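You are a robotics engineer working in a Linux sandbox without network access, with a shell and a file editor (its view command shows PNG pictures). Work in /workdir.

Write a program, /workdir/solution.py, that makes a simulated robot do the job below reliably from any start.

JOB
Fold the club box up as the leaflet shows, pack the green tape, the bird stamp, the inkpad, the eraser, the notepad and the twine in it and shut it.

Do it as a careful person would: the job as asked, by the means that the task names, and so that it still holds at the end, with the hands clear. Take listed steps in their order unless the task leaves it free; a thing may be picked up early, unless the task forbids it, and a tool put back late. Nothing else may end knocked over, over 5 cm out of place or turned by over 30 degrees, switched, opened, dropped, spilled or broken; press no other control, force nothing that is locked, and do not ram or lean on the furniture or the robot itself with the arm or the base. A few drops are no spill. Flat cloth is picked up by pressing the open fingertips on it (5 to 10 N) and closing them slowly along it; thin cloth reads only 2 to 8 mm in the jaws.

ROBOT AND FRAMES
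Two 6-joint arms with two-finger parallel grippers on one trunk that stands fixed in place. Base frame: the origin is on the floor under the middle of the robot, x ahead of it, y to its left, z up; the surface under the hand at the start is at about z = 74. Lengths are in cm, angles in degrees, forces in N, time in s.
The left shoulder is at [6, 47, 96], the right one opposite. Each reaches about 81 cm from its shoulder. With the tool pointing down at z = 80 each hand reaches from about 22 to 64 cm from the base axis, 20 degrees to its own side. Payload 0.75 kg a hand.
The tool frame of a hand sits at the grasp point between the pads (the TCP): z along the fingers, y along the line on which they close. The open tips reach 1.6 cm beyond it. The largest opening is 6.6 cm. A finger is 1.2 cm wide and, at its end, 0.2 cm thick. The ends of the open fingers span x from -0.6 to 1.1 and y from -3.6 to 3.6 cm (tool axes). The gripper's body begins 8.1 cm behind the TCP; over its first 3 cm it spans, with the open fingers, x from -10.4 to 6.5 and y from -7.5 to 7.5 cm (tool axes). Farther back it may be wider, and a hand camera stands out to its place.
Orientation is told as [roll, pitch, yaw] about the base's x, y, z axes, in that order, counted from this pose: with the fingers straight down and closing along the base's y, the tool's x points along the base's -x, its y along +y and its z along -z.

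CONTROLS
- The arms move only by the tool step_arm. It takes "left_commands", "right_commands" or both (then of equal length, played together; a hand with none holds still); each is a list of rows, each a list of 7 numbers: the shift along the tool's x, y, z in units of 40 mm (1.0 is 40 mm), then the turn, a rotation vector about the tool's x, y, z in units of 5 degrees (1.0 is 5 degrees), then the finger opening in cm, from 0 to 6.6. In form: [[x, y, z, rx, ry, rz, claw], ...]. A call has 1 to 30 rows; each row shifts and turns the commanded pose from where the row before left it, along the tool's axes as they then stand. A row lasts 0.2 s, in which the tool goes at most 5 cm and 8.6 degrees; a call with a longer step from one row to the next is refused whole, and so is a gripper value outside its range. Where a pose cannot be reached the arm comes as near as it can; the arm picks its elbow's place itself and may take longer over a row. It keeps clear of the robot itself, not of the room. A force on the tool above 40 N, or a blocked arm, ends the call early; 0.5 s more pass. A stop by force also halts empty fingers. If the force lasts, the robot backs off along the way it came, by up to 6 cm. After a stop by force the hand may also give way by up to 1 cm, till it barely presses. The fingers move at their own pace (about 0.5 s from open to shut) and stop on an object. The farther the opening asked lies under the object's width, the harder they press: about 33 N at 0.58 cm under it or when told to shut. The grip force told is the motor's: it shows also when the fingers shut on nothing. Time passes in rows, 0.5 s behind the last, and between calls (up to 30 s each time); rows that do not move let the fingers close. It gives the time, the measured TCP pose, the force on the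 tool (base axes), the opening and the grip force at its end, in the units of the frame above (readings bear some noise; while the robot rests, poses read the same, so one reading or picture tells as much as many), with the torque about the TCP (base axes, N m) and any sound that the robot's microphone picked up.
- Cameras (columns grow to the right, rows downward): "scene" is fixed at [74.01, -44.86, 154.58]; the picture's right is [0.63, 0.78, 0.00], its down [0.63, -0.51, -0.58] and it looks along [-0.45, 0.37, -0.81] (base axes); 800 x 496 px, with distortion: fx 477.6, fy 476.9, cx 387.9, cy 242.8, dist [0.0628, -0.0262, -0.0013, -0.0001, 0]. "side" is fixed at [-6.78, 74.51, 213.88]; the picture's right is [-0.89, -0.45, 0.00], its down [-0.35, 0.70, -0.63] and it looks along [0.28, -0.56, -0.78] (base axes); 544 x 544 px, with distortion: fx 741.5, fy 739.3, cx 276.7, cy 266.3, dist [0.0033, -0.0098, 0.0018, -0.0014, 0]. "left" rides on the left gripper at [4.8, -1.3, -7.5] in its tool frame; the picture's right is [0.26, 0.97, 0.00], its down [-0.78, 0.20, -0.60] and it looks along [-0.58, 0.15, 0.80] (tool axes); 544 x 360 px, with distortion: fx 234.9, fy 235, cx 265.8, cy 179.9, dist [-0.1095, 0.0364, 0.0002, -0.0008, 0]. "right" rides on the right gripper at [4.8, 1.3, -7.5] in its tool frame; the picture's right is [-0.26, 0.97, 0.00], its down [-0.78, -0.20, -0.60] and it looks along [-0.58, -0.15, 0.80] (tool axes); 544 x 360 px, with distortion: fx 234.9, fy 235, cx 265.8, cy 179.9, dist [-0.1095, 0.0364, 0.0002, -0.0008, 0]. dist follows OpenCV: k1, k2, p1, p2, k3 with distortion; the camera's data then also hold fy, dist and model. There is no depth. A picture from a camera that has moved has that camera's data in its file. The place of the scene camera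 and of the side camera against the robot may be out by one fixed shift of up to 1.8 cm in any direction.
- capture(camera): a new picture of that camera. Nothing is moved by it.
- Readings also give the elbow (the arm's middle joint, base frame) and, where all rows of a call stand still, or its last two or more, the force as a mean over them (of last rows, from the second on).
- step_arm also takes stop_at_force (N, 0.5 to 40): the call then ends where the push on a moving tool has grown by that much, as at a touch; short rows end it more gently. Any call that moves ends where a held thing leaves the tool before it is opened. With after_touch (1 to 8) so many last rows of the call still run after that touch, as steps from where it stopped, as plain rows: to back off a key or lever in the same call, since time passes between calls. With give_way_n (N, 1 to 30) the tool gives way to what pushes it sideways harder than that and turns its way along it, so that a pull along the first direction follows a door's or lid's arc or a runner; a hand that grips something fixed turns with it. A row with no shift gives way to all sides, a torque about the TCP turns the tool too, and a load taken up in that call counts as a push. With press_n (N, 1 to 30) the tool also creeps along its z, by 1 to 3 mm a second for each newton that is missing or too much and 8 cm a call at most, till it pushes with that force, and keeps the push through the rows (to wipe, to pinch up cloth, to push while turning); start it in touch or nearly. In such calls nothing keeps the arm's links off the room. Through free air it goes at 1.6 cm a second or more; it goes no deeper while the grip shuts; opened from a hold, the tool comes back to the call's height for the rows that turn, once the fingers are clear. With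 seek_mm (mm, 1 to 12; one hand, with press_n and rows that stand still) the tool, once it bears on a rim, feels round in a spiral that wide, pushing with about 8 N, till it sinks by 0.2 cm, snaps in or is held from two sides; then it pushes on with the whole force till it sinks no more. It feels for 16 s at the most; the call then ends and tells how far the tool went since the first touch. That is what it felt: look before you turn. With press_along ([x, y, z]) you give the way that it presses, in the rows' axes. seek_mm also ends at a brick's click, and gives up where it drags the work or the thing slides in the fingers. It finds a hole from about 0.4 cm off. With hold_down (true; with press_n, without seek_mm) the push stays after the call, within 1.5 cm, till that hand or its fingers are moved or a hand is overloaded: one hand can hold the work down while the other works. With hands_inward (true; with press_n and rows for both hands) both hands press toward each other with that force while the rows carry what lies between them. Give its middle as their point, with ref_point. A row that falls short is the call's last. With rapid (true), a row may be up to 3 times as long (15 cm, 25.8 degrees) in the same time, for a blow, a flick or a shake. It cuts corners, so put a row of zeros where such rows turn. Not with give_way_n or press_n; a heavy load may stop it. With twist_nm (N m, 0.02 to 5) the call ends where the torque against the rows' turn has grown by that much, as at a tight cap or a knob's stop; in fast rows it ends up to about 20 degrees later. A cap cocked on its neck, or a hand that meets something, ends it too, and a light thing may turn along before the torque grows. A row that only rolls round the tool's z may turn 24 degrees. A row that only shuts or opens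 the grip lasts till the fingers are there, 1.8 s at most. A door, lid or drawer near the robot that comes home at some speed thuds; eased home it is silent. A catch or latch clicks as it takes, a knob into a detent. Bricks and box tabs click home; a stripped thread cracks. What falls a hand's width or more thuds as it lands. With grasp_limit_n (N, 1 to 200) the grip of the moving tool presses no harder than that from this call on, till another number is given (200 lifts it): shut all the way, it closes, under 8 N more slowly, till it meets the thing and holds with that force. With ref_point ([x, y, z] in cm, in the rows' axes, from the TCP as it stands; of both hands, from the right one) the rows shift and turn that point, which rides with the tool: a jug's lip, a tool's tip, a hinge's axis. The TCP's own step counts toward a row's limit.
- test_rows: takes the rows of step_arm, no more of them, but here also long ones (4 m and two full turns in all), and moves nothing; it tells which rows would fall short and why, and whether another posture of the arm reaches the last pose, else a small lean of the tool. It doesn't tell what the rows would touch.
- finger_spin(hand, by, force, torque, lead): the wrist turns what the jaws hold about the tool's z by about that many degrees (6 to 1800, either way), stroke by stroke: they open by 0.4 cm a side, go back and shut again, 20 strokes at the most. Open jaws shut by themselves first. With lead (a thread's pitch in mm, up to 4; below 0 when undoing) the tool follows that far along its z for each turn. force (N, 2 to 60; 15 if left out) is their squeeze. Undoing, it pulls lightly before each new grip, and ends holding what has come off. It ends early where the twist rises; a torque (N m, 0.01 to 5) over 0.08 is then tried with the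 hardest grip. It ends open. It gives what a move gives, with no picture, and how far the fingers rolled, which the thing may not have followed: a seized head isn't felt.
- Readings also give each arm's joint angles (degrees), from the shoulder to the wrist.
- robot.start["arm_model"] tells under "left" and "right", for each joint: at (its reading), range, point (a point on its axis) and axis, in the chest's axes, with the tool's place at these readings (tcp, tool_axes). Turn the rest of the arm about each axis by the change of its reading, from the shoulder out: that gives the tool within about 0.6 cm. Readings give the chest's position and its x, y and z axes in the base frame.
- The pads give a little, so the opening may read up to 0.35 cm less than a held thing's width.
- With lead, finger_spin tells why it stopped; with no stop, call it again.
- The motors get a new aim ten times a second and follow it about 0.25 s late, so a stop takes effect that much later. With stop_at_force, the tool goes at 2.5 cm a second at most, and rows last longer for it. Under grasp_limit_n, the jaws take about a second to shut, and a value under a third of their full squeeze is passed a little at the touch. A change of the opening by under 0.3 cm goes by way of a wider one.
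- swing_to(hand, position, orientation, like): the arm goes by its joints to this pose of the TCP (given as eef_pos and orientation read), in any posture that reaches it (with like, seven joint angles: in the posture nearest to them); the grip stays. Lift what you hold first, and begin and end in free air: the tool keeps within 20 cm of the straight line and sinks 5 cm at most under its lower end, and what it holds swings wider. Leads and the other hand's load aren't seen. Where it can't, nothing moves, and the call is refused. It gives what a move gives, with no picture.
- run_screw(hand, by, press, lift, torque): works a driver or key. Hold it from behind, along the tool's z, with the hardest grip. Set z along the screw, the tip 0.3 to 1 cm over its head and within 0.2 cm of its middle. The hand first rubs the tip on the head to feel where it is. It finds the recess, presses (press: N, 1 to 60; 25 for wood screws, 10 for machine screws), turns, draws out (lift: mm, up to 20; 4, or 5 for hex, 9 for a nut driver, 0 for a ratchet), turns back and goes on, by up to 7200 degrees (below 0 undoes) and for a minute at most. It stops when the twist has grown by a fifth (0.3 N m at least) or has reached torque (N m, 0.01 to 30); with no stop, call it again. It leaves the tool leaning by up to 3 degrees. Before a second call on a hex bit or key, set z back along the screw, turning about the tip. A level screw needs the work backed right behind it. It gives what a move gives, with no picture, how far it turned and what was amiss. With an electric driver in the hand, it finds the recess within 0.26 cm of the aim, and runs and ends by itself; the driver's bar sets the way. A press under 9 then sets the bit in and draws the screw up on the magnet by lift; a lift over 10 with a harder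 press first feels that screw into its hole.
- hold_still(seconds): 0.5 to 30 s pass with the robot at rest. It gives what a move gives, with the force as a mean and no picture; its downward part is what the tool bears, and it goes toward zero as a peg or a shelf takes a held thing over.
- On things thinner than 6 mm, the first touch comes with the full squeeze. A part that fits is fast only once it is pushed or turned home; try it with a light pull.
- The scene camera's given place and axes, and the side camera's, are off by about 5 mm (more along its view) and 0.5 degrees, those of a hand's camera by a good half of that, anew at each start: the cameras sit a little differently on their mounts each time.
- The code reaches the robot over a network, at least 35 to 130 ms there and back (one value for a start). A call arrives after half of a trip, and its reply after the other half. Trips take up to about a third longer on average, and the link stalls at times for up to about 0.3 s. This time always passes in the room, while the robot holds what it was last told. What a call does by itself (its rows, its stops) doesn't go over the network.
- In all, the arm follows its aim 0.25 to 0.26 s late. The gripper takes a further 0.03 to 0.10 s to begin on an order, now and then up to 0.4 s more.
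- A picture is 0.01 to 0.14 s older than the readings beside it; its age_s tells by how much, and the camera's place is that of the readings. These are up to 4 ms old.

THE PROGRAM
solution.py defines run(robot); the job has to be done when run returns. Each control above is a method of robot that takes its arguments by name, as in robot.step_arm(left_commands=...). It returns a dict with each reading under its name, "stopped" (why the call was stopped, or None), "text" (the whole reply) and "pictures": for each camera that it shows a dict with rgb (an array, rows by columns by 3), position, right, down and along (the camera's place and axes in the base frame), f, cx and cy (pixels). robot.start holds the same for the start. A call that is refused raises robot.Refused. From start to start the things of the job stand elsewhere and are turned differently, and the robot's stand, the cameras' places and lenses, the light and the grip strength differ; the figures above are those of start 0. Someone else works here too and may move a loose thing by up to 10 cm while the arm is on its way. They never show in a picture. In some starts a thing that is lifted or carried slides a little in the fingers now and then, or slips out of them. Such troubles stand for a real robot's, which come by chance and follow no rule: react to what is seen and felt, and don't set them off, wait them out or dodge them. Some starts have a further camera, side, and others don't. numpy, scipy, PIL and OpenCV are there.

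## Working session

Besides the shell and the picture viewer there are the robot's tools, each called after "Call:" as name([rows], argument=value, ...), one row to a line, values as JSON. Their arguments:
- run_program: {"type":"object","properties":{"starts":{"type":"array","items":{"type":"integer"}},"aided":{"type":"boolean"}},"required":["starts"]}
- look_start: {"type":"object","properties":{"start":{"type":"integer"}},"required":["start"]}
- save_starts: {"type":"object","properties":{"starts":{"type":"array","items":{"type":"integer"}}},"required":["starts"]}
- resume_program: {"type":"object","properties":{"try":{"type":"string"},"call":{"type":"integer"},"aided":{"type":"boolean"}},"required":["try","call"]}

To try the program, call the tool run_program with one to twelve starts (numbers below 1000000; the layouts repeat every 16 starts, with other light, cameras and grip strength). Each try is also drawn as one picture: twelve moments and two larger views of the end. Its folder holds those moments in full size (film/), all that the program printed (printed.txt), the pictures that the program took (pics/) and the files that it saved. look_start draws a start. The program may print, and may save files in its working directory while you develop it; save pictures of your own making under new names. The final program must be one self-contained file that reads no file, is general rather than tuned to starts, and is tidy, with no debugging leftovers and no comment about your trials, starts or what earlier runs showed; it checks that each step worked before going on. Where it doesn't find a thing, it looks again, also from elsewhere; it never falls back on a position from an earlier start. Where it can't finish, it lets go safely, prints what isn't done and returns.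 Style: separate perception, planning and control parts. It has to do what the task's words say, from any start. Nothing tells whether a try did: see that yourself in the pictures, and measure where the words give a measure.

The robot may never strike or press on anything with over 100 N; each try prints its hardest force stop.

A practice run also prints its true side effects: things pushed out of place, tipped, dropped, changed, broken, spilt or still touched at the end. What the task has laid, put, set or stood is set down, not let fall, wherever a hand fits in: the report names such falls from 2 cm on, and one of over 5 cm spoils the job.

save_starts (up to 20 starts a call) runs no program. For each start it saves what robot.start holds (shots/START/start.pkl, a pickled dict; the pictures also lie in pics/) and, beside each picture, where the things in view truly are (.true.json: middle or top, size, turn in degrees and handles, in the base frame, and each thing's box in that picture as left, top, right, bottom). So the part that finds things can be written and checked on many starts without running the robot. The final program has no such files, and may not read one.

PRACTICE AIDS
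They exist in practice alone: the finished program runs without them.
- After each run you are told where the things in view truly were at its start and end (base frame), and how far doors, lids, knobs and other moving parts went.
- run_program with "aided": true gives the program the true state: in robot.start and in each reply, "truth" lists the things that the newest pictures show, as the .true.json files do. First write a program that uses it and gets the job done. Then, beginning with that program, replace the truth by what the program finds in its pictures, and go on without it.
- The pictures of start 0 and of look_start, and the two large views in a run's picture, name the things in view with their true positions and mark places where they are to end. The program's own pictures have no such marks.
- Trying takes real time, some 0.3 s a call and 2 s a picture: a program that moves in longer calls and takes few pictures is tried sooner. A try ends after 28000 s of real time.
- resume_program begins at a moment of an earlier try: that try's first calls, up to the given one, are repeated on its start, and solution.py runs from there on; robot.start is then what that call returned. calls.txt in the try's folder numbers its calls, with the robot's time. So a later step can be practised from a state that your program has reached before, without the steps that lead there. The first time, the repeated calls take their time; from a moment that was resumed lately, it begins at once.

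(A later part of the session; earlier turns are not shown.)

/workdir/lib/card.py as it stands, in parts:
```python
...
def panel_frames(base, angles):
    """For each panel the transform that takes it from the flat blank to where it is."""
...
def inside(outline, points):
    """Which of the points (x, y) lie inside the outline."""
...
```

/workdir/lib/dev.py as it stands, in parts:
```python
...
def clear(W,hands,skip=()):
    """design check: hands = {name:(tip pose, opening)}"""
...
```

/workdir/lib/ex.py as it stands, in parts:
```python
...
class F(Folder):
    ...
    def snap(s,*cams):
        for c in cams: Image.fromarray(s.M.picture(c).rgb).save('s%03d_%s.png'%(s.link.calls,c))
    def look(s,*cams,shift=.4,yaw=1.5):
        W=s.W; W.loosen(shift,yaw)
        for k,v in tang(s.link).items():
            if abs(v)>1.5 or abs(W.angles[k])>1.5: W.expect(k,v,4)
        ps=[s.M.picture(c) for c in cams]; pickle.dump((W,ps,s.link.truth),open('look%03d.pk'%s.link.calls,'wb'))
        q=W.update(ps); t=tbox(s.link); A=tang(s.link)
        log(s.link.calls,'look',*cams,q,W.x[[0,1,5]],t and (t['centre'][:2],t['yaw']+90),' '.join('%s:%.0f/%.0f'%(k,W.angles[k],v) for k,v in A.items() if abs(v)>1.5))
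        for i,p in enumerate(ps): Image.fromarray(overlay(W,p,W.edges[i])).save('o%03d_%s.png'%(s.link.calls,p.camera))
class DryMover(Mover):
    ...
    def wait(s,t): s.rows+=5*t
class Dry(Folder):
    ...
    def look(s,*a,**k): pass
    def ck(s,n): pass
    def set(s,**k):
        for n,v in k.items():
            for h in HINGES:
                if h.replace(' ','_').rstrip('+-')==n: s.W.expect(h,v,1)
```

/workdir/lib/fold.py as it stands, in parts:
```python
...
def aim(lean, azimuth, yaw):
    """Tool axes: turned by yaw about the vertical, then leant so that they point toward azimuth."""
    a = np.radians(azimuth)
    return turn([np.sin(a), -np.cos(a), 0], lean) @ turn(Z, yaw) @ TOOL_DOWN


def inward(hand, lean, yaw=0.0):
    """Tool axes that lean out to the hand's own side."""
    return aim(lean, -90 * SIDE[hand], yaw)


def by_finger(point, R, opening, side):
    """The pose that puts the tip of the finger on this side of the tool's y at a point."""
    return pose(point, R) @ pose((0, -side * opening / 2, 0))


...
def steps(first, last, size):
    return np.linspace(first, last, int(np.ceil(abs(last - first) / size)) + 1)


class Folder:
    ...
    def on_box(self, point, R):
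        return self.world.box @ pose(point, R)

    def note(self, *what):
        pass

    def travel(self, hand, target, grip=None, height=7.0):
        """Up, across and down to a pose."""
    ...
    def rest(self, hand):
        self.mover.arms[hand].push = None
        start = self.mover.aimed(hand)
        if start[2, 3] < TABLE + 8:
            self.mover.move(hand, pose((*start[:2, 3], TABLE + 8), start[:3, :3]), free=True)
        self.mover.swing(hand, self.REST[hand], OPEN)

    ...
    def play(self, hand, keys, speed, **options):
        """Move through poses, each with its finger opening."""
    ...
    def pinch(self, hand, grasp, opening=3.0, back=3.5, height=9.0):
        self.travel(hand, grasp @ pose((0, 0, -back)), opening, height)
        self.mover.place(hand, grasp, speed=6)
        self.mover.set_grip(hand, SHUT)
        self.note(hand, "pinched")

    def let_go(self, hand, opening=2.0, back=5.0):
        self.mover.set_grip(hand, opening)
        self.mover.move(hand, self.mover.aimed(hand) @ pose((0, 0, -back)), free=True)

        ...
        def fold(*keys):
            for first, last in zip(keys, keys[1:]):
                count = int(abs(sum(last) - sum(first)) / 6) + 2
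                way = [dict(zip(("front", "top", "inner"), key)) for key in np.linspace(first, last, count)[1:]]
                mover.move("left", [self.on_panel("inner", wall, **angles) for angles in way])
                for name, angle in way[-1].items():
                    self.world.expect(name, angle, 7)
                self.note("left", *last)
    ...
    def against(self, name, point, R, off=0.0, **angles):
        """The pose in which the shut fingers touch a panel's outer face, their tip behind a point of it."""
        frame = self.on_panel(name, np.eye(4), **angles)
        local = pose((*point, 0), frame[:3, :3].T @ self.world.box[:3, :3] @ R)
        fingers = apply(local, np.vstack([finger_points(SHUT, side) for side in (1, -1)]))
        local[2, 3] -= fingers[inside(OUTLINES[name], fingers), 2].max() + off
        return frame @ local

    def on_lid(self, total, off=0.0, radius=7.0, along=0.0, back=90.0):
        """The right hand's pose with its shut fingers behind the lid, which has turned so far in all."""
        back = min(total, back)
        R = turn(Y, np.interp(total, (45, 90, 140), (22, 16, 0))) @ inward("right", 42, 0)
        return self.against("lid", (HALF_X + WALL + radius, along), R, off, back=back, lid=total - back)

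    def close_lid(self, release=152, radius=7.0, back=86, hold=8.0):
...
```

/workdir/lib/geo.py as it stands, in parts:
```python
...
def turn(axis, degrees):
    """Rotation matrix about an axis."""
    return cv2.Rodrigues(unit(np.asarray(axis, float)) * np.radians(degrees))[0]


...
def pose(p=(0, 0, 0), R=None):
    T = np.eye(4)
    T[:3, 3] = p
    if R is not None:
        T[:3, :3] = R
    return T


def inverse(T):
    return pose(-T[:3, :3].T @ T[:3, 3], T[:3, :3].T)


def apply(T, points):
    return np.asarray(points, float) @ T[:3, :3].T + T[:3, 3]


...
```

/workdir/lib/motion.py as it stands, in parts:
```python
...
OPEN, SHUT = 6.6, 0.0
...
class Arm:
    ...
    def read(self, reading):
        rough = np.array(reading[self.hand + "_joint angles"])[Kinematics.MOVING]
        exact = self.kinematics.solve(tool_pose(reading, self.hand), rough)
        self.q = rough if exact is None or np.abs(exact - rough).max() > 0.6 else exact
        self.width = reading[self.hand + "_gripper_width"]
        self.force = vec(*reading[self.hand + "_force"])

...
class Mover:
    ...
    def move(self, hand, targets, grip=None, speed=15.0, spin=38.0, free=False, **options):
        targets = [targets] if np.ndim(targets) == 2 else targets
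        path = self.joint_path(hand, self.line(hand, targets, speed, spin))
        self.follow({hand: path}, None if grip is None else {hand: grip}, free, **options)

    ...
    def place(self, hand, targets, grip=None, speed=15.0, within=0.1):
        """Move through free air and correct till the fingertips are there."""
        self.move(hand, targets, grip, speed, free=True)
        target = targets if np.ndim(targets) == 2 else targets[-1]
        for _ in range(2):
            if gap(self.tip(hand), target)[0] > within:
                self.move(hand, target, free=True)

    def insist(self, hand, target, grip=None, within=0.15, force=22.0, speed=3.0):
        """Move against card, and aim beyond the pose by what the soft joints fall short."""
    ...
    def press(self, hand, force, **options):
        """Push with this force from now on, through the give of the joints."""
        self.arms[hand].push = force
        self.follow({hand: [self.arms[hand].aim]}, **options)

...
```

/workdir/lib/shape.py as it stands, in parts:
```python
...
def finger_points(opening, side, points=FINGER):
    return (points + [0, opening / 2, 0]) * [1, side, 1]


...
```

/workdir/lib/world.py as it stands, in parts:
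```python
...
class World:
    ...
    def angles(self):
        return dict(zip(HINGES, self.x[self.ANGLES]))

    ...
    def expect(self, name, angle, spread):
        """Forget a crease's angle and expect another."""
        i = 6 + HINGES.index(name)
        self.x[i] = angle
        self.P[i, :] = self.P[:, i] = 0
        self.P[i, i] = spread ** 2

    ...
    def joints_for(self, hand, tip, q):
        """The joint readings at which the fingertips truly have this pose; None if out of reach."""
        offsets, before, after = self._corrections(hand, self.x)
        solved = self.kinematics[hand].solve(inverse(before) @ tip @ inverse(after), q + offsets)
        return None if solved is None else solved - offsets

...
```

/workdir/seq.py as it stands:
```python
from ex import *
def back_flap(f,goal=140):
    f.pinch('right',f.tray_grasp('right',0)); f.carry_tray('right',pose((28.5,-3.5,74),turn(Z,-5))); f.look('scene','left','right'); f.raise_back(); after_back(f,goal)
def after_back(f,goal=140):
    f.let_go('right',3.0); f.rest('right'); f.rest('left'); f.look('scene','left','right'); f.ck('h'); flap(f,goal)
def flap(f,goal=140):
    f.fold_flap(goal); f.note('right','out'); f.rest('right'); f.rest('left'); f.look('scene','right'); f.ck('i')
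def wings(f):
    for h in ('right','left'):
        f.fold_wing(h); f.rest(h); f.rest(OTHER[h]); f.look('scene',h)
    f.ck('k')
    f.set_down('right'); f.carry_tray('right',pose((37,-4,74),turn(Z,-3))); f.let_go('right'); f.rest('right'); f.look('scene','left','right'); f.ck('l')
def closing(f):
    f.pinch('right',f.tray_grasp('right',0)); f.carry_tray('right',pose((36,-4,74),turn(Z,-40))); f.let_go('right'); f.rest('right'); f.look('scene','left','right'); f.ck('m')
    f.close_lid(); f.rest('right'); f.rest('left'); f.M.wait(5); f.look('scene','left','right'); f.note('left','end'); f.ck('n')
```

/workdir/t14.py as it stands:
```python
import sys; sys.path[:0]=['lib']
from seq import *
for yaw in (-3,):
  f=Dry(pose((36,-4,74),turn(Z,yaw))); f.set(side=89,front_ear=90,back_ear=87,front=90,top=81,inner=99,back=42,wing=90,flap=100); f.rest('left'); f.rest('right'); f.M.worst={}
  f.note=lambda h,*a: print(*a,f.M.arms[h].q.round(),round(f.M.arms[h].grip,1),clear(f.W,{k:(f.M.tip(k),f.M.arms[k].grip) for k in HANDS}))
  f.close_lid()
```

```bash
cd /workdir && python3 - <<'E'
s=open('lib/fold.py').read()
s=s.replace('''        R = turn(Y, np.interp(total, (45, 90, 140), (22, 16, 0))) @ inward("right", 42, 0)
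''','''        R = turn(Y, np.interp(total, (45, 90, 140), (14, 16, 0))) @ inward("right", np.interp(total, (45, 120), (50, 36)), 0)
        along = np.interp(total, (70, 130), (-6.5, along))
''')
open('lib/fold.py','w').write(s)
E
python3 t14.py
```

```text
pinched [  50.   32.  109.   71.   26. -105.] 0.0 l reach 40 plat 7.0 low 3.20 body 7.0 front:0.0 top:0.0 inner:0.0 side+:0.0 front ear+:0.0 | r reach 29 plat 13.4 low 13.53 body 20.2  | hands 28.5
ready [21. 57. 66. 60. 62. -3.] 0.0 l reach 40 plat 7.0 low 3.20 body 7.0 front:0.0 top:0.0 inner:0.0 side+:0.0 front ear+:0.0 | r reach 54 plat 30.8 low 3.77 body 3.8 lid:0.7 | hands 24.1
70 [25. 40. 83. 56. 59.  2.] 0.0 l reach 40 plat 7.0 low 3.20 body 7.0 front:0.0 top:0.0 inner:0.0 side+:0.0 front ear+:0.0 | r reach 49 plat 25.6 low 10.02 body 10.9 lid:0.0 flap:0.2 wing-:0.2 | hands 19.1
95 [32. 33. 90. 52. 54.  9.] 0.0 l reach 40 plat 7.0 low 3.20 body 7.0 front:0.0 top:0.0 inner:0.0 side+:0.0 front ear+:0.0 | r reach 47 plat 21.4 low 11.32 body 13.2 lid:0.0 flap:0.3 wing-:0.1 | hands 13.5
120 [40. 30. 94. 46. 43. 14.] 0.0 l reach 40 plat 7.0 low 3.20 body 7.0 front:0.0 top:0.0 inner:0.0 side+:0.0 front ear+:0.0 | r reach 45 plat 17.7 low 10.70 body 13.9 lid:0.0 | hands 8.2
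140 [ 45.  28. 100.  47.  33.  11.] 0.0 l reach 40 plat 7.0 low 3.20 body 7.0 front:0.0 top:0.0 inner:0.0 side+:0.0 front ear+:0.0 wing+:0.4 | r reach 43 plat 14.5 low 9.30 body 12.8 lid:0.0 | hands 5.5
152 [ 46.  29. 102.  50.  30.   8.] 0.0 l reach 40 plat 7.0 low 3.20 body 7.0 front:0.0 top:0.0 inner:0.0 lid:0.0 flap:0.5 side+:0.0 front ear+:0.0 wing+:0.2 | r reach 43 plat 13.2 low 8.09 body 11.6 lid:0.0 | hands 5.1
off [  47.   24.  114.   64.   30. -100.] 1.8 l reach 38 plat 8.2 low 7.14 body 10.9  | r reach 43 plat 13.2 low 8.09 body 11.6 lid:0.0 | hands 8.4
157 [ 46.  30. 102.  51.  30.   7.] 0.0 l reach 38 plat 8.2 low 7.14 body 10.9  | r reach 42 plat 13.0 low 7.51 body 11.0 lid:0.1 | hands 8.6
162 [ 46.  30. 103.  53.  29.   6.] 0.0 l reach 38 plat 8.2 low 7.14 body 10.9  | r reach 42 plat 12.6 low 6.92 body 10.4 lid:0.1 | hands 8.8
167 [ 46.  31. 103.  54.  28.   4.] 0.0 l reach 38 plat 8.2 low 7.14 body 10.9  | r reach 42 plat 12.2 low 6.31 body 9.8 lid:0.1 | hands 9.1
174 [ 47.  32. 104.  57.  27.   1.] 0.0 l reach 38 plat 8.2 low 7.14 body 10.9  | r reach 42 plat 11.6 low 5.43 body 9.0 lid:0.0 | hands 9.6
181 [ 47.  33. 104.  59.  26.  -1.] 0.0 l reach 38 plat 8.2 low 7.14 body 10.9  | r reach 42 plat 11.4 low 4.54 body 8.1 lid:0.0 | hands 10.1
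pressed [ 47.  33. 104.  59.  26.  -1.] 0.0 l reach 38 plat 8.2 low 7.14 body 10.9  | r reach 42 plat 11.4 low 4.54 body 8.1 lid:0.0 | hands 10.1
eased [ 47.  31. 104.  57.  27.   2.] 0.0 l reach 38 plat 8.2 low 7.14 body 10.9  | r reach 42 plat 11.6 low 5.65 body 9.2  | hands 9.5
off [ 47.  27. 104.  50.  30.   9.] 0.0 l reach 38 plat 8.2 low 7.14 body 10.9  | r reach 42 plat 12.4 low 8.65 body 12.2  | hands 8.2
```

```bash
cd /workdir && cat > solution.py <<'E'
import sys; sys.path[:0]=['/workdir/lib','/workdir']
from seq import *
@guard
def run(robot):
    f=F(robot,'040_start5/l')
    f.close_lid(); f.rest('right'); f.rest('left'); f.M.wait(5); f.look('scene','left','right'); f.note('left','end'); f.ck('m')
E
```

```text
(no output)
```

Call:
resume_program(try="040_start5", call=445, aided=true)

```text
start 5: the program ran to its end; ended at 799 s after 39 calls; force stops 0; side effects: none; picture: runs/044_start5/film.png
truly, at the start (base frame, cm): club box middle [34.8, -8.9, 74.1], turned -97.0 degrees; green tape middle [51.4, 9.8, 74.9], turned 176.0 degrees; club box inside top [34.9, -8.9, 74.3], turned -97.0 degrees; bird stamp middle [48.2, -32.4, 75.0], turned -174.0 degrees; inkpad middle [33.7, -33.4, 74.9], turned -136.0 degrees; eraser middle [32.4, 21.2, 74.8], turned -60.0 degrees; notepad middle [61.3, 8.1, 74.8], turned -108.0 degrees; twine middle [30.8, -27.5, 75.0], turned -108.0 degrees; club box left side middle [36.1, 2.4, 74.1], turned to 0.0 degrees (shut 90.0, open 0.0); club box left front ear middle [28.0, 3.4, 74.1], turned to -0.0 degrees (shut 90.0, open 0.0); club box right back ear middle [41.2, -21.2, 74.1], turned to 0.0 degrees (shut 90.0, open 0.0); club box left back ear middle [43.9, 1.5, 74.1], turned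 to 0.0 degrees (shut 90.0, open 0.0); club box right lid wing middle [49.0, -21.0, 74.1], turned to 0.0 degrees (shut 90.0, open 0.0); club box right side middle [33.4, -20.3, 74.1], turned to 0.0 degrees (shut 90.0, open 0.0); club box front wall middle [26.9, -8.0, 74.1], turned to -0.0 degrees (shut 90.0, open 0.0); club box wall top middle [24.3, -7.7, 74.1], turned to -0.0 degrees (shut 90.0, open 0.0)
truly, at the end (base frame, cm): club box middle [27.7, -1.4, 74.1], turned -109.0 degrees; green tape middle [51.4, 9.8, 74.9], turned 176.0 degrees; club box inside top [27.9, -1.4, 74.3], turned -109.0 degrees; bird stamp middle [48.2, -32.4, 75.0], turned -174.0 degrees; inkpad middle [33.7, -33.4, 74.9], turned -136.0 degrees; eraser middle [32.4, 21.2, 74.8], turned -60.0 degrees; notepad middle [61.3, 8.1, 74.8], turned -108.0 degrees; twine middle [30.8, -27.5, 75.0], turned -108.0 degrees; purple bead middle [34.9, 31.3, 76.1], turned -90.0 degrees; club box left lid wing middle [37.0, 4.7, 82.9], turned to 88.1 degrees (shut 90.0, open 0.0); club box left side middle [30.7, 7.3, 76.4], turned to 88.8 degrees (shut 90.0, open 0.0); gold spacer middle [39.9, 31.3, 75.7], turned -90.0 degrees; club box left front ear middle [24.7, 6.3, 76.5], turned to 89.6 degrees (shut 90.0, open 0.0); end ball middle [34.9, 36.0, 76.0], turned -90.0 degrees; club box right lid wing middle [31.4, -11.9, 82.9], turned to 88.4 degrees (shut 90.0, open 0.0); dotted bead middle [44.9, 31.3, 76.2], turned -90.0 degrees
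truly, parts that move: club box left side turns from 90 (shut) to 0 (open) degrees: 0 at the start, 0 to 88.8 on the way, 88.8 at the end; club box left front ear turns from 90 (shut) to 0 (open) degrees: -0 at the start, -0 to 89.6 on the way, 89.6 at the end; club box right back ear turns from 90 (shut) to 0 (open) degrees: 0 at the start, 0 to 90 on the way, 87.6 at the end; club box left back ear turns from 90 (shut) to 0 (open) degrees: 0 at the start, 0 to 86.7 on the way, 86.5 at the end; club box right lid wing turns from 90 (shut) to 0 (open) degrees: 0 at the start, 0 to 88.4 on the way, 88.4 at the end; club box right side turns from 90 (shut) to 0 (open) degrees: 0 at the start, 0 to 89.2 on the way, 89.2 at the end; club box front wall turns from 90 (shut) to 0 (open) degrees: -0 at the start, -0 to 90.5 on the way, 89.4 at the end; club box wall top turns from 90 (shut) to 0 (open) degrees: -0 at the start, -0 to 81.6 on the way, 81.4 at the end
```

```bash
cd /workdir && cat runs/044_start5/log.txt
```

```text
453 pinched l [-5.28  7.36  3.43] F [-3  0  6] w 0.85 33.2 | [36.6, -4.1, 74.1] -2.0  side+=89 top=82 inner=99 front=90 back ear+=85 back=43 wing+=89 side-=89
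461 ready r [17.54 -6.37  4.33] F [-1 -2 -3] w 0.0 22.9 | [36.6, -4.1, 74.1] -2.0  wing-=88 flap=98
462 70 r [11.07 -6.67 10.02] F [ 9  3 -4] w 0.0 23.1 | [36.7, -4.0, 74.2] -2.0  lid=3 back ear-=88
463 95 r [ 5.85 -4.02 11.44] F [ 9  5 -4] w 0.0 23.3 | [36.7, -4.0, 74.2] -2.0 1 lid=6
464 120 r [ 3.01 -1.43 11.15] F [ 9  5 -1] w 0.0 23.3 | [36.7, -4.1, 74.3] -2.0 1 lid=26
465 140 r [ 1.44 -0.28 10.14] F [8 5 0] w 0.0 23.1 | [36.6, -4.1, 74.2] -2.0  lid=41
466 152 r [ 0.69 -0.23  8.94] F [6 0 8] w 0.0 23.5 | [36.5, -4.1, 74.1] -3.0  lid=53
468 off l [-5.37 10.11  7.67] F [ 4 -5 -3] w 1.85 0.0 | [34.2, -4.3, 74.1] -21.0  lid=47 back=90 back ear-=90
469 157 r [-0.22 -0.12  7.87] F [2 0 6] w 0.0 22.9 | [34.2, -4.3, 74.1] -21.0  lid=51
470 162 r [-0.52 -0.03  7.33] F [2 1 6] w 0.0 23.3 | [34.2, -4.3, 74.1] -21.0  lid=58
471 167 r [-0.71 -0.06  6.7 ] F [2 1 5] w 0.0 22.8 | [34.2, -4.3, 74.1] -21.0  lid=66
472 174 r [-0.84 -0.04  6.39] F [ 1 -4 14] w 0.0 23.4 | [34.2, -4.3, 74.1] -21.0  lid=69
473 181 r [-0.67  0.18  6.38] F [-1 -8 20] w 0.0 22.9 | [34.3, -4.0, 74.1] -21.0  flap=96
475 pressed r [-0.37  0.14  6.32] F [ 5 -2 27] w 0.0 23.2 | [34.2, -3.9, 74.1] -21.0  lid=75 back=85 flap=90
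476 eased r [-0.95  0.16  6.41] F [ 3  3 -2] w 0.0 23.0 | [34.0, -4.0, 74.1] -21.0  lid=69 back=90 flap=97
477 off r [-1.39 -0.2   8.72] F [ 2  1 -5] w 0.0 23.0 | [28.0, -2.0, 74.1] -21.0  lid=46 back=57 back ear-=88
484 look scene left right 0.12 [36.63 -3.69 -2.48] ([27.7, -1.4], -19.0) wing+:88/88 side+:87/89 front ear+:89/90 wing-:88/88
484 end l [-5.89 23.7  14.09] F [ 3 -3 -3] w 6.58 0.1 | [27.7, -1.4, 74.1] -19.0  front ear+=90
CK m 484
```

```bash
cd /workdir && python3 - <<'E'
s=open('lib/fold.py').read()
i=s.index('    def on_lid(')
s=s[:i]+'''    def on_lid(self, total, off=0.0, radius=4.0, along=0.0):
        """The right hand's pose with its shut fingers behind the lid, which has turned so far in all."""
        back = min(total, 90)
        R = turn(Y, np.interp(total, (45, 90, 140), (14, 20, 5))) @ inward("right", np.interp(total, (45, 120), (50, 36)), 0)
        along, radius = np.interp(total, (70, 130), (-6.5, along)), np.interp(total, (70, 130), (7.0, radius))
        return self.against("lid", (HALF_X + WALL + radius, along), R, off, back=back, lid=total - back)

    def close_lid(self, release=150, radius=4.0, hold=8.0):
        mover, first = self.mover, self.world.angles["back"]
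        grasp = self.on_box((-5.33, 7.3, 3.5), inward("left", 38, -90))
        self.pinch("left", grasp, 2.6, 3.5)
        mover.press("left", -hold * Z)
        self.travel("right", pose(4 * Z) @ self.on_lid(first, 1.5, radius), SHUT, 15)
        mover.place("right", self.on_lid(first, 1.0, radius), speed=6)
        self.note("right", "ready")
        last = first

        def push(total):
            nonlocal last
            mover.move("right", [self.on_lid(a, 0, radius) for a in steps(last, total, 8)[1:]], speed=4)
            if total > 130:
                mover.insist("right", self.on_lid(total, 0, radius), within=0.1)
            self.world.expect("back", min(total, 90), 5)
            self.world.expect("lid", max(total - 90, 0), 5)
            last = total
            self.note("right", total)
        for total in (70, 95, 120, 140, release):
            push(total)
        mover.arms["left"].push = None
        self.let_go("left", 1.8, 5)
        self.note("left", "off")
        self.look("scene", "left")
        self.ck("p")
        guide = [self.against("flap", (23.0, 2.5), aim(45, -45, -45), off, back=90, lid=66, flap=111) for off in (2.5, 0)]
        self.travel("left", guide[0], SHUT)
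        mover.move("left", guide[1], speed=3)
        self.note("left", "guide")
        for total in (157, 163, 167):
            push(total)
        mover.move("left", guide[0], speed=3)
        self.note("left", "away")
        for total in (174, 181):
            push(total)
        mover.press("right", -10 * Z)
        mover.wait(6)
        self.note("right", "pressed")
        mover.arms["right"].push = None
        mover.move("right", self.on_lid(180, 0.5, radius), speed=2)
        self.note("right", "eased")
        mover.move("right", self.on_lid(180, 1.2, radius), speed=2)
        self.note("right", "eased")
        mover.move("right", self.on_lid(180, 4.0, radius), speed=3)
        self.note("right", "off")
'''
open('lib/fold.py','w').write(s)
E
python3 t14.py | cut -c1-230
```

```text
pinched [  50.   32.  109.   71.   26. -105.] 0.0 l reach 40 plat 7.0 low 3.20 body 7.0 front:0.0 top:0.0 inner:0.0 side+:0.0 front ear+:0.0 | r reach 29 plat 13.4 low 13.53 body 20.2  | hands 28.5
ready [21. 57. 66. 60. 62. -3.] 0.0 l reach 40 plat 7.0 low 3.20 body 7.0 front:0.0 top:0.0 inner:0.0 side+:0.0 front ear+:0.0 | r reach 54 plat 30.8 low 3.77 body 3.8 lid:0.7 | hands 24.1
70 [24. 41. 82. 56. 61.  4.] 0.0 l reach 40 plat 7.0 low 3.20 body 7.0 front:0.0 top:0.0 inner:0.0 side+:0.0 front ear+:0.0 | r reach 49 plat 25.7 low 10.04 body 10.8 lid:0.0 flap:0.2 wing-:0.2 | hands 19.2
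95 [31. 36. 88. 53. 57. 10.] 0.0 l reach 40 plat 7.0 low 3.20 body 7.0 front:0.0 top:0.0 inner:0.0 side+:0.0 front ear+:0.0 | r reach 48 plat 21.4 low 10.03 body 11.6 lid:0.0 wing-:0.1 | hands 13.9
120 [38. 36. 89. 48. 48. 14.] 0.0 l reach 40 plat 7.0 low 3.20 body 7.0 front:0.0 top:0.0 inner:0.0 side+:0.0 front ear+:0.0 | r reach 47 plat 18.7 low 8.50 body 11.5 lid:0.0 | hands 8.7
140 [41. 35. 93. 49. 39. 10.] 0.0 l reach 40 plat 7.0 low 3.20 body 7.0 front:0.0 top:0.0 inner:0.0 side+:0.0 front ear+:0.0 wing+:0.4 | r reach 46 plat 16.7 low 7.31 body 10.6 lid:0.0 | hands 6.2
150 [42. 35. 94. 50. 38.  9.] 0.0 l reach 40 plat 7.0 low 3.20 body 7.0 front:0.0 top:0.0 inner:0.0 lid:0.1 flap:0.6 side+:0.0 front ear+:0.0 wing+:0.3 | r reach 45 plat 16.0 low 6.74 body 10.0 lid:0.0 | hands 5.9
off [  47.   24.  114.   64.   30. -100.] 1.8 l reach 38 plat 8.2 low 7.14 body 10.9  | r reach 45 plat 16.0 low 6.74 body 10.0 lid:0.0 | hands 9.4Traceback (most recent call last):
  File "/workdir/t14.py", line 6, in <module>
    f.close_lid()
    ~~~~~~~~~~~^^
  File "/workdir/lib/fold.py", line 387, in close_lid
    self.travel("left", guide[0], SHUT)
    ~~~~~~~~~~~^^^^^^^^^^^^^^^^^^^^^^^^
  File "/workdir/lib/fold.py", line 70, in travel
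    self.mover.place(hand, [T for T, end in zip(way, (start, target)) if T[2, 3] > end[2, 3] + 0.2] + [target], grip)
    ~~~~~~~~~~~~~~~~^^^^^^^^^^^^^^^^^^^^^^^^^^^^^^^^^^^^^^^^^^^^^^^^^^^^^^^^^^^^^^^^^^^^^^^^^^^^^^^^^^^^^^^^^^^^^^^^^
  File "/workdir/lib/motion.py", line 178, in place
    self.move(hand, targets, grip, speed, free=True)
    ~~~~~~~~~^^^^^^^^^^^^^^^^^^^^^^^^^^^^^^^^^^^^^^^
  File "/workdir/lib/motion.py", line 163, in move
    path = self.joint_path(hand, self.line(hand, targets, speed, spin))
  File "/workdir/lib/motion.py", line 90, in joint_path
    raise Trouble(f"the {hand} hand cannot reach {np.round(target[:3, 3], 1)}")
motion.Trouble: the left hand cannot reach [29.9  1.5 81.1]
```

```bash
cd /workdir && cat > t15.py <<'E'
import sys; sys.path[:0]=['lib']
from seq import *
f=Dry(pose((36,-4,74),turn(Z,-3))); f.set(side=89,front_ear=90,back_ear=87,front=90,top=81,inner=99,back=90,lid=72,wing=90,flap=108)
W=f.W
for y in (2.5,4.5):
 for lean,az,yaw in ((28,-20,0),(30,-10,-90),(32,-30,-90),(32,-30,-45),(36,-40,-40),(30,0,0),(35,-25,-25),(35,-25,-70)):
  T=f.against("flap", (23.0, y), aim(lean,az,yaw), 0, back=90, lid=66, flap=111)
  q=W.joints_for('left',T,vec(50,25,100,0,60,0))
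  print(y,lean,az,yaw,(inverse(W.box)@T)[:3,3],None if q is None else q.round(),clear(W,{'left':(T,0),'right':(f.on_lid(162),0)},skip=['lid','flap']))
E
python3 t15.py
```

```text
2.5 28 -20 0 [-4.35  2.5   6.24] [ 69.  37.  88. -32.  40.  88.] l reach 48 plat 6.0 low 5.98 body 11.1  | r reach 45 plat 15.4 low 5.93 body 9.2  | hands 2.7
2.5 30 -10 -90 [-4.18  2.5   6.23] [ 72.  40.  83. -36.  46.   2.] l reach 49 plat 4.0 low 6.05 body 10.6  | r reach 45 plat 15.4 low 5.93 body 9.2  | hands 2.6
2.5 32 -30 -90 [-4.21  2.5   6.23] [ 69.  35.  93. -38.  31.   5.] l reach 46 plat 4.2 low 5.97 body 10.2  | r reach 45 plat 15.4 low 5.93 body 9.2  | hands 3.1
2.5 32 -30 -45 [-4.37  2.5   6.24] [ 69.  35.  93. -38.  31.  50.] l reach 46 plat 4.4 low 5.95 body 10.4  | r reach 45 plat 15.4 low 5.93 body 9.2  | hands 2.4
2.5 36 -40 -40 [-4.39  2.5   6.24] [ 67.  32. 100. -45.  20.  63.] l reach 43 plat 4.8 low 5.96 body 10.1  | r reach 45 plat 15.4 low 5.93 body 9.2  | hands 3.6
2.5 30 0 0 [-4.32  2.5   6.23] [ 72.  42.  79. -35.  53.  89.] l reach 50 plat 5.3 low 5.99 body 11.1  | r reach 45 plat 15.4 low 5.93 body 9.2  | hands 1.4
2.5 35 -25 -25 [-4.38  2.5   6.24] [ 70.  35.  94. -46.  32.  78.] l reach 45 plat 4.3 low 5.96 body 10.2  | r reach 45 plat 15.4 low 5.93 body 9.2  | hands 3.2
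2.5 35 -25 -70 [-4.25  2.5   6.23] [ 71.  35.  94. -46.  33.  33.] l reach 46 plat 3.0 low 5.92 body 9.9  | r reach 45 plat 15.4 low 5.93 body 9.2  | hands 4.3
4.5 28 -20 0 [-4.35  4.5   6.24] [ 68.  34.  93. -33.  37.  89.] l reach 46 plat 6.1 low 5.98 body 11.1  | r reach 45 plat 15.4 low 5.93 body 9.2  | hands 3.8
4.5 30 -10 -90 [-4.18  4.5   6.23] [ 71.  37.  89. -38.  44.   3.] l reach 47 plat 4.1 low 6.05 body 10.6  | r reach 45 plat 15.4 low 5.93 body 9.2  | hands 3.3
4.5 32 -30 -90 [-4.21  4.5   6.23] [ 68.  32.  98. -40.  28.   7.] l reach 44 plat 4.3 low 5.97 body 10.2  | r reach 45 plat 15.4 low 5.93 body 9.2  | hands 4.7
4.5 32 -30 -45 [-4.37  4.5   6.24] [ 68.  32.  99. -40.  28.  52.] l reach 44 plat 4.5 low 5.95 body 10.4  | r reach 45 plat 15.4 low 5.93 body 9.2  | hands 3.5
4.5 36 -40 -40 [-4.39  4.5   6.24] [ 66.  30. 104. -49.  18.  66.] l reach 42 plat 4.9 low 5.96 body 10.1  | r reach 45 plat 15.4 low 5.93 body 9.2  | hands 4.7
4.5 30 0 0 [-4.32  4.5   6.23] [ 71.  39.  85. -37.  51.  90.] l reach 48 plat 5.4 low 5.99 body 11.1  | r reach 45 plat 15.4 low 5.93 body 9.2  | hands 2.8
4.5 35 -25 -25 [-4.38  4.5   6.24] [ 69.  32.  99. -49.  30.  81.] l reach 44 plat 4.4 low 5.96 body 10.2  | r reach 45 plat 15.4 low 5.93 body 9.2  | hands 4.0
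4.5 35 -25 -70 [-4.25  4.5   6.23] [ 70.  33.  99. -49.  30.  36.] l reach 44 plat 3.1 low 5.92 body 9.9  | r reach 45 plat 15.4 low 5.93 body 9.2  | hands 4.9
```

```bash
cd /workdir && sed -i 's/self.against("flap", (23.0, 2.5), aim(45, -45, -45), off/self.against("flap", (23.0, 3.0), aim(32, -30, -85), off/' lib/fold.py && python3 t14.py | cut -c1-230 | tail -11 | head -4
```

```text
guide [ 69.  34.  94. -38.  30.  11.] 0.0 l reach 45 plat 4.1 low 5.96 body 10.2 flap:0.0 | r reach 45 plat 16.0 low 6.74 body 10.0 lid:0.0 | hands 4.2
157 [42. 35. 95. 51. 37.  8.] 0.0 l reach 45 plat 4.1 low 5.96 body 10.2 lid:0.2 flap:0.0 | r reach 45 plat 15.7 low 6.28 body 9.6 lid:0.0 | hands 4.0
163 [42. 35. 95. 51. 37.  8.] 0.0 l reach 45 plat 4.1 low 5.96 body 10.2 lid:0.0 flap:0.0 | r reach 45 plat 15.4 low 5.86 body 9.1 lid:0.0 | hands 3.9
167 [42. 36. 96. 52. 36.  7.] 0.0 l reach 45 plat 4.1 low 5.96 body 10.2 lid:0.0 flap:0.0 | r reach 45 plat 15.2 low 5.57 body 8.8 lid:0.0 | hands 3.8
```

Call:
resume_program(try="040_start5", call=445, aided=true)

```text
start 5: the program ran to its end; ended at 834 s after 72 calls; force stops 0; side effects: none; picture: runs/045_start5/film.png
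truly, at the start (base frame, cm): club box middle [34.8, -8.9, 74.1], turned -97.0 degrees; green tape middle [51.4, 9.8, 74.9], turned 176.0 degrees; club box inside top [34.9, -8.9, 74.3], turned -97.0 degrees; bird stamp middle [48.2, -32.4, 75.0], turned -174.0 degrees; inkpad middle [33.7, -33.4, 74.9], turned -136.0 degrees; eraser middle [32.4, 21.2, 74.8], turned -60.0 degrees; notepad middle [61.3, 8.1, 74.8], turned -108.0 degrees; twine middle [30.8, -27.5, 75.0], turned -108.0 degrees; club box left side middle [36.1, 2.4, 74.1], turned to 0.0 degrees (shut 90.0, open 0.0); club box left front ear middle [28.0, 3.4, 74.1], turned to -0.0 degrees (shut 90.0, open 0.0); club box right back ear middle [41.2, -21.2, 74.1], turned to 0.0 degrees (shut 90.0, open 0.0); club box left back ear middle [43.9, 1.5, 74.1], turned to 0.0 degrees (shut 90.0, open 0.0); club box right lid wing middle [49.0, -21.0, 74.1], turned to 0.0 degrees (shut 90.0, open 0.0); club box right side middle [33.4, -20.3, 74.1], turned to 0.0 degrees (shut 90.0, open 0.0); club box front wall middle [26.9, -8.0, 74.1], turned to -0.0 degrees (shut 90.0, open 0.0); club box wall top middle [24.3, -7.7, 74.1], turned to -0.0 degrees (shut 90.0, open 0.0)
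truly, at the end (base frame, cm): club box middle [26.7, -0.9, 74.1], turned -115.0 degrees; green tape middle [51.4, 9.8, 74.9], turned 176.0 degrees; club box inside top [26.8, -0.9, 74.3], turned -115.0 degrees; bird stamp middle [48.2, -32.4, 75.0], turned -174.0 degrees; inkpad middle [33.7, -33.4, 74.9], turned -136.0 degrees; eraser middle [32.4, 21.2, 74.8], turned -60.0 degrees; notepad middle [61.3, 8.1, 74.8], turned -108.0 degrees; twine middle [30.8, -27.5, 75.0], turned -108.0 degrees; club box left lid wing middle [36.6, 4.1, 83.0], turned to 89.3 degrees (shut 90.0, open 0.0); purple bead middle [34.9, 31.3, 76.1], turned -90.0 degrees; club box left side middle [30.6, 7.5, 76.4], turned to 88.7 degrees (shut 90.0, open 0.0); club box left front ear middle [24.5, 7.2, 76.5], turned to 89.6 degrees (shut 90.0, open 0.0); gold spacer middle [39.9, 31.3, 75.7], turned -90.0 degrees; end ball middle [34.9, 36.0, 76.0], turned -90.0 degrees; club box right lid wing middle [29.1, -11.7, 83.0], turned to 88.4 degrees (shut 90.0, open 0.0); club box left back ear middle [34.4, 2.8, 76.4], turned to 86.5 degrees (shut 90.0, open 0.0)
truly, parts that move: club box left side turns from 90 (shut) to 0 (open) degrees: 0 at the start, 0 to 88.7 on the way, 88.7 at the end; club box left front ear turns from 90 (shut) to 0 (open) degrees: -0 at the start, -0 to 89.7 on the way, 89.6 at the end; club box right back ear turns from 90 (shut) to 0 (open) degrees: 0 at the start, 0 to 90.1 on the way, 87.5 at the end; club box left back ear turns from 90 (shut) to 0 (open) degrees: 0 at the start, 0 to 90.1 on the way, 86.5 at the end; club box right lid wing turns from 90 (shut) to 0 (open) degrees: 0 at the start, 0 to 88.4 on the way, 88.4 at the end; club box right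 side turns from 90 (shut) to 0 (open) degrees: 0 at the start, 0 to 89.2 on the way, 89.2 at the end; club box front wall turns from 90 (shut) to 0 (open) degrees: -0 at the start, -0 to 89.6 on the way, 89.4 at the end; club box wall top turns from 90 (shut) to 0 (open) degrees: -0 at the start, -0 to 81.5 on the way, 81.2 at the end
```

```bash
cd /workdir && cat runs/045_start5/log.txt
```

```text
453 pinched l [-5.31  7.41  3.38] F [0 0 6] w 0.85 33.2 | [36.6, -4.1, 74.2] -2.0  side+=89 top=82 inner=99 front=90 back ear+=85 back=43 wing+=89 side-=89
461 ready r [17.51 -6.49  4.11] F [-1  0 -3] w 0.0 23.3 | [36.6, -4.0, 74.2] -2.0  wing-=88 flap=98
462 70 r [11.13 -6.64 10.  ] F [11  4 -4] w 0.0 23.0 | [36.7, -4.0, 74.2] -2.0  lid=3 back ear-=88
463 95 r [ 5.9  -4.04 10.23] F [ 8  6 -4] w 0.0 23.0 | [36.6, -4.0, 74.2] -2.0  lid=5 back ear-=90
464 120 r [ 4.34 -1.53  8.89] F [5 0 4] w 0.0 23.2 | [36.6, -4.0, 74.2] -2.0  lid=23 back=91
469 140 r [2.73 0.2  7.69] F [12  4  1] w 0.0 22.8 | [36.5, -4.1, 74.2] -3.0  lid=47
474 150 r [2.88 0.1  7.31] F [ 8  0 10] w 0.0 22.9 | [36.4, -4.1, 74.1] -3.0  lid=49
476 off l [-5.17 10.26  7.67] F [ 5 -5 -5] w 1.85 0.0 | [34.0, -4.0, 74.1] -22.0  lid=48 back ear+=90
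478 look scene left 0.84 [ 34.24  -4.09 -20.62] ([34.0, -4.0], -22.0) lid:47/48 back:91/91 wing+:88/89 front ear+:89/90 back ear+:90/90 flap:95/98 back ear-:90/90 side+:86/89
CK p 478
483 guide l [-4.32  2.78  6.3 ] F [-7  5  0] w 0.0 23.5 | [33.9, -4.0, 74.1] -22.0  lid=51 flap=101 front ear+=90
487 157 r [2.08 0.01 6.41] F [ 1  0 -4] w 0.0 22.7 | [26.7, -1.1, 74.2] -25.0  lid=29 back=58 back ear+=87 flap=99
491 163 r [1.91 0.03 6.09] F [-1 -5  3] w 0.0 23.3 | [26.6, -1.0, 74.2] -24.0  back ear-=88
494 167 r [ 1.84 -0.08  5.73] F [-1 -6  4] w 0.0 23.5 | [26.5, -0.9, 74.1] -24.0  lid=31 flap=103
495 away l [-6.42  2.59  6.91] F [ 5 -6 -3] w 0.0 23.0 | [26.5, -0.9, 74.1] -24.0  
500 174 r [1.58 0.01 5.52] F [ 6  7 -2] w 0.0 23.6 | [26.5, -0.7, 74.2] -24.0  lid=34 back=56 flap=113
505 181 r [1.8  0.05 4.81] F [ 6  1 10] w 0.0 23.1 | [26.5, -0.7, 74.2] -24.0  lid=52 back=44 flap=116
507 pressed r [ 1.74 -0.55  3.71] F [7 3 8] w 0.0 23.0 | [26.5, -1.0, 74.2] -26.0  lid=72 back=30 flap=126
508 eased r [ 1.78 -0.23  5.3 ] F [-1  0 -5] w 0.0 23.4 | [26.6, -0.9, 74.1] -25.0  lid=45 back=48 flap=104
509 eased r [ 1.81 -0.15  6.03] F [-1  1 -5] w 0.0 23.6 | [26.6, -0.9, 74.1] -25.0  lid=43 flap=99
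510 off r [ 1.88 -0.16  8.81] F [ 1  1 -6] w 0.0 22.7 | [26.6, -0.9, 74.1] -25.0  lid=41
517 look scene left right 0.12 [ 34.45  -4.33 -21.22] ([26.7, -0.9], -25.0) wing+:89/89 side+:90/89 front ear+:90/90 wing-:88/88 back ear+:86/86
517 end l [-10.95  21.49  14.82] F [ 5 -2 -2] w 6.58 0.0 | [26.7, -0.9, 74.1] -25.0  
CK m 517
```

```bash
cd /workdir && python3 - <<'E'
s=open('lib/fold.py').read()
i=s.index('    def on_lid(')
s=s[:i]+'''    def on_lid(self, total, slant, opening=SHUT, flap=None, off=0.0):
        """The right hand's pose and opening with its rear fingertip on the lid, which has turned so far in all.

        The jaws' line slants against the lid. With a flap angle, the front finger folds the flap so far."""
        behind = np.interp(total, (70, 130), (3.2, 3.8))
        if flap is not None:
            opening = behind * np.sin(np.radians(flap)) / np.sin(np.radians(flap - slant))
        lid = panel_frames(np.eye(4), {"back": min(total, 90), "lid": max(total - 90, 0)})["lid"]
        R = turn(Y, 180 - total - slant) @ inward("right", np.interp(total, (45, 130, 143, 152), (50, 32, 30, 16)), 90)
        point = (HALF_X + WALL + LID + CARD / 2 - behind, np.interp(total, (70, 130), (-6.5, -1.0)), 0)
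        local = by_finger(point, lid[:3, :3].T @ R, opening, -1)
        fingers = apply(local, np.vstack([finger_points(opening, side) for side in ((1, -1) if opening < 1 else (-1,))]))
        local[2, 3] -= fingers[inside(OUTLINES["lid"], fingers), 2].max() + off
        return self.world.box @ lid @ local, opening

    def close_lid(self):
        mover, first, flap = self.mover, self.world.angles["back"], self.world.angles["flap"]

        def push(*keys):
            self.play("right", [self.on_lid(*key) for key in keys], 4)
            self.world.expect("back", min(keys[-1][0], 90), 5)
            self.world.expect("lid", max(keys[-1][0] - 90, 0), 5)
            self.note("right", *keys[-1])
        self.pinch("left", self.on_box((-5.33, 7.3, 3.5), inward("left", 40, -90)), 2.6, 3.5)
        mover.press("left", -8 * Z)
        way = [(total, 180 - total - np.interp(total, (45, 90, 135), (14, 26, 48))) for total in steps(first, 136, 8)]
        self.travel("right", pose(4 * Z) @ self.on_lid(*way[0], off=1.5)[0], SHUT, 15)
        mover.place("right", self.on_lid(*way[0], off=1.0)[0], speed=6)
        self.note("right", "ready")
        push(*way)
        push((137, -8, 3.0), (138, -8, 6.0))
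        push((140, 14, 6.0), (142, 35, 6.0))
        push((144, 36, None, flap + 5))
        mover.arms["left"].push = None
        self.let_go("left", 1.8, 6)
        self.note("left", "off")
        self.rest("left")
        self.ck("p")
        push((151, 36, None, 109))
        push((157, 36, None, 112))
        push((162, 31, None, 113))
        push((166, 22, None, 112))
        self.snap("scene", "right")
        push((170, 2, 4.2), (172, -4, 4.2))
        push((176, -2, 3.2))
        push((181, 0, 3.2))
        mover.press("right", -10 * Z)
        mover.wait(6)
        self.note("right", "pressed")
        mover.arms["right"].push = None
        for off in (0.5, 1.2, 4):
            push((180, 0, 3.2, None, off))
'''
open('lib/fold.py','w').write(s)
s=open('lib/ex.py').read()
s=s.replace("    def ck(s,n): pass","    def ck(s,n): pass\n    def snap(s,*n): pass")
open('lib/ex.py','w').write(s)
E
python3 t14.py | cut -c1-230 | sed 's/front:0.0 top:0.0 inner:0.0 side+:0.0 front ear+:0.0//'
```

```text
pinched [  49.   33.  110.   77.   27. -112.] 0.0 l reach 40 plat 7.0 low 3.19 body 6.6  | r reach 29 plat 13.4 low 13.53 body 20.2  | hands 29.0
ready [ 21.  57.  65.  60.  62. -92.] 0.0 l reach 40 plat 7.0 low 3.19 body 6.6  | r reach 54 plat 29.8 low 3.37 body 4.3 lid:0.7 | hands 24.1
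136.0 -4.0 [ 34.  52.  65.  53.  85. -55.] 0.0 l reach 40 plat 7.0 low 3.19 body 6.6  wing+:0.5 | r reach 54 plat 19.7 low 8.30 body 8.3 lid:0.0 | hands 10.4
138 -8 6.0 [ 36.  48.  70.  54.  85. -54.] 6.0 l reach 40 plat 7.0 low 3.19 body 6.6  wing+:0.5 | r reach 53 plat 16.4 low 8.85 body 10.1 lid:0.0 | hands 7.5
142 35 6.0 [ 49.  26. 101.  37.  35. -65.] 6.0 l reach 40 plat 7.0 low 3.19 body 6.6  wing+:0.4 | r reach 43 plat 11.4 low 8.57 body 13.6 lid:0.0 | hands 5.3
144 36 None 105.0 [ 49.  27. 100.  32.  34. -62.] 3.9 l reach 40 plat 7.0 low 3.19 body 6.6 front:0.0 top:0.0 inner:0.0 lid:0.7 side+:0.0 front ear+:0.0 wing+:0.5 | r reach 43 plat 11.6 low 8.41 body 13.7 lid:0.0 flap:0.0 | hands 
off [  45.   22.  116.   69.   31. -106.] 1.8 l reach 37 plat 8.4 low 7.79 body 11.2  | r reach 43 plat 11.6 low 8.41 body 13.7 lid:0.0 flap:0.0 | hands 6.2
151 36 None 109 [ 55.  29.  96.   6.  37. -37.] 3.8 l reach 32 plat 12.2 low 13.54 body 19.5  | r reach 45 plat 10.1 low 7.29 body 14.1 lid:0.0 flap:0.0 | hands 13.5
157 36 None 112 [ 58.  29.  99.  -6.  33. -26.] 3.6 l reach 32 plat 12.2 low 13.54 body 19.5  | r reach 44 plat 8.5 low 6.30 body 13.1 lid:0.0 flap:0.0 | hands 13.3
162 31 None 113 [ 58.  29.  99.  -6.  32. -26.] 3.5 l reach 32 plat 12.2 low 13.54 body 19.5  | r reach 44 plat 8.1 low 5.79 body 12.6 lid:0.0 flap:0.0 | hands 13.5
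166 22 None 112 [ 57.  30.  97.   2.  35. -33.] 3.5 l reach 32 plat 12.2 low 13.54 body 19.5  | r reach 44 plat 8.7 low 5.69 body 12.6 lid:0.0 flap:0.0 | hands 13.6
172 -4 4.2 [ 50.  37.  86.  24.  54. -49.] 4.2 l reach 32 plat 12.2 low 13.54 body 19.5  | r reach 48 plat 12.2 low 5.52 body 12.4 lid:0.0 flap:0.6 | hands 13.7
176 -2 3.2 [ 51.  35.  89.  19.  48. -47.] 3.2 l reach 32 plat 12.2 low 13.54 body 19.5  | r reach 47 plat 11.0 low 5.09 body 12.1 lid:0.0 flap:0.3 | hands 13.8
181 0 3.2 [ 54.  34.  93.  12.  40. -42.] 3.2 l reach 32 plat 12.2 low 13.54 body 19.5  | r reach 46 plat 9.3 low 4.47 body 11.6 top:0.5 inner:0.5 lid:0.0 flap:0.2 | hands 14.2
pressed [ 54.  34.  93.  12.  40. -42.] 3.2 l reach 32 plat 12.2 low 13.54 body 19.5  | r reach 46 plat 9.3 low 4.47 body 11.6 top:0.5 inner:0.5 lid:0.0 flap:0.2 | hands 14.2
180 0 3.2 None 0.5 [ 54.  33.  93.  13.  41. -43.] 3.2 l reach 32 plat 12.2 low 13.54 body 19.5  | r reach 46 plat 9.7 low 5.15 body 12.3 top:0.8 inner:0.7 lid:0.5 flap:0.6 | hands 13.9
180 0 3.2 None 1.2 [ 54.  33.  93.  13.  42. -42.] 3.2 l reach 32 plat 12.2 low 13.54 body 19.5  | r reach 46 plat 10.1 low 5.85 body 13.0  | hands 13.6
180 0 3.2 None 4 [ 54.  30.  91.  12.  46. -41.] 3.2 l reach 32 plat 12.2 low 13.54 body 19.5  | r reach 46 plat 11.8 low 8.65 body 15.8  | hands 12.8
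```

Call:
resume_program(try="040_start5", call=445, aided=true)

```text
start 5: the program ran to its end; ended at 808 s after 44 calls; force stops 0; side effects: none; picture: runs/046_start5/film.png
truly, at the start (base frame, cm): club box middle [34.8, -8.9, 74.1], turned -97.0 degrees; green tape middle [51.4, 9.8, 74.9], turned 176.0 degrees; club box inside top [34.9, -8.9, 74.3], turned -97.0 degrees; bird stamp middle [48.2, -32.4, 75.0], turned -174.0 degrees; inkpad middle [33.7, -33.4, 74.9], turned -136.0 degrees; eraser middle [32.4, 21.2, 74.8], turned -60.0 degrees; notepad middle [61.3, 8.1, 74.8], turned -108.0 degrees; twine middle [30.8, -27.5, 75.0], turned -108.0 degrees; club box left side middle [36.1, 2.4, 74.1], turned to 0.0 degrees (shut 90.0, open 0.0); club box left front ear middle [28.0, 3.4, 74.1], turned to -0.0 degrees (shut 90.0, open 0.0); club box right back ear middle [41.2, -21.2, 74.1], turned to 0.0 degrees (shut 90.0, open 0.0); club box left back ear middle [43.9, 1.5, 74.1], turned to 0.0 degrees (shut 90.0, open 0.0); club box right lid wing middle [49.0, -21.0, 74.1], turned to 0.0 degrees (shut 90.0, open 0.0); club box right side middle [33.4, -20.3, 74.1], turned to 0.0 degrees (shut 90.0, open 0.0); club box front wall middle [26.9, -8.0, 74.1], turned to -0.0 degrees (shut 90.0, open 0.0); club box wall top middle [24.3, -7.7, 74.1], turned to -0.0 degrees (shut 90.0, open 0.0)
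truly, at the end (base frame, cm): club box middle [31.2, -7.3, 74.1], turned -114.0 degrees; green tape middle [51.4, 9.8, 74.9], turned 176.0 degrees; club box inside top [31.3, -7.3, 74.3], turned -114.0 degrees; bird stamp middle [48.2, -32.4, 75.0], turned -174.0 degrees; inkpad middle [33.7, -33.4, 74.9], turned -136.0 degrees; eraser middle [32.4, 21.2, 74.8], turned -60.0 degrees; notepad middle [61.3, 8.1, 74.8], turned -108.0 degrees; twine middle [30.8, -27.5, 75.0], turned -108.0 degrees; club box right lid wing middle [32.4, -17.4, 82.4], turned to 88.3 degrees (shut 90.0, open 0.0); purple bead middle [34.9, 31.3, 76.1], turned -90.0 degrees; gold spacer middle [39.9, 31.3, 75.7], turned -90.0 degrees; end ball middle [34.9, 36.0, 76.0], turned -90.0 degrees; dotted bead middle [44.9, 31.3, 76.2], turned -90.0 degrees; club box right back ear middle [33.5, -15.5, 76.4], turned to 87.6 degrees (shut 90.0, open 0.0); club box right side middle [27.5, -15.6, 76.4], turned to 89.6 degrees (shut 90.0, open 0.0); bead board middle [39.9, 36.0, 74.9], turned -90.0 degrees
truly, parts that move: club box left side turns from 90 (shut) to 0 (open) degrees: 0 at the start, 0 to 88.9 on the way, 88.6 at the end; club box left front ear turns from 90 (shut) to 0 (open) degrees: -0 at the start, -0 to -0 on the way, -0 at the end; club box right back ear turns from 90 (shut) to 0 (open) degrees: 0 at the start, 0 to 87.6 on the way, 87.6 at the end; club box left back ear turns from 90 (shut) to 0 (open) degrees: 0 at the start, 0 to 85.4 on the way, 85.3 at the end; club box right lid wing turns from 90 (shut) to 0 (open) degrees: 0 at the start, 0 to 88.4 on the way, 88.3 at the end; club box right side turns from 90 (shut) to 0 (open) degrees: 0 at the start, 0 to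 89.6 on the way, 89.6 at the end; club box front wall turns from 90 (shut) to 0 (open) degrees: -0 at the start, -0 to 90.5 on the way, 89.4 at the end; club box wall top turns from 90 (shut) to 0 (open) degrees: -0 at the start, -0 to 81.5 on the way, 81.2 at the end
```

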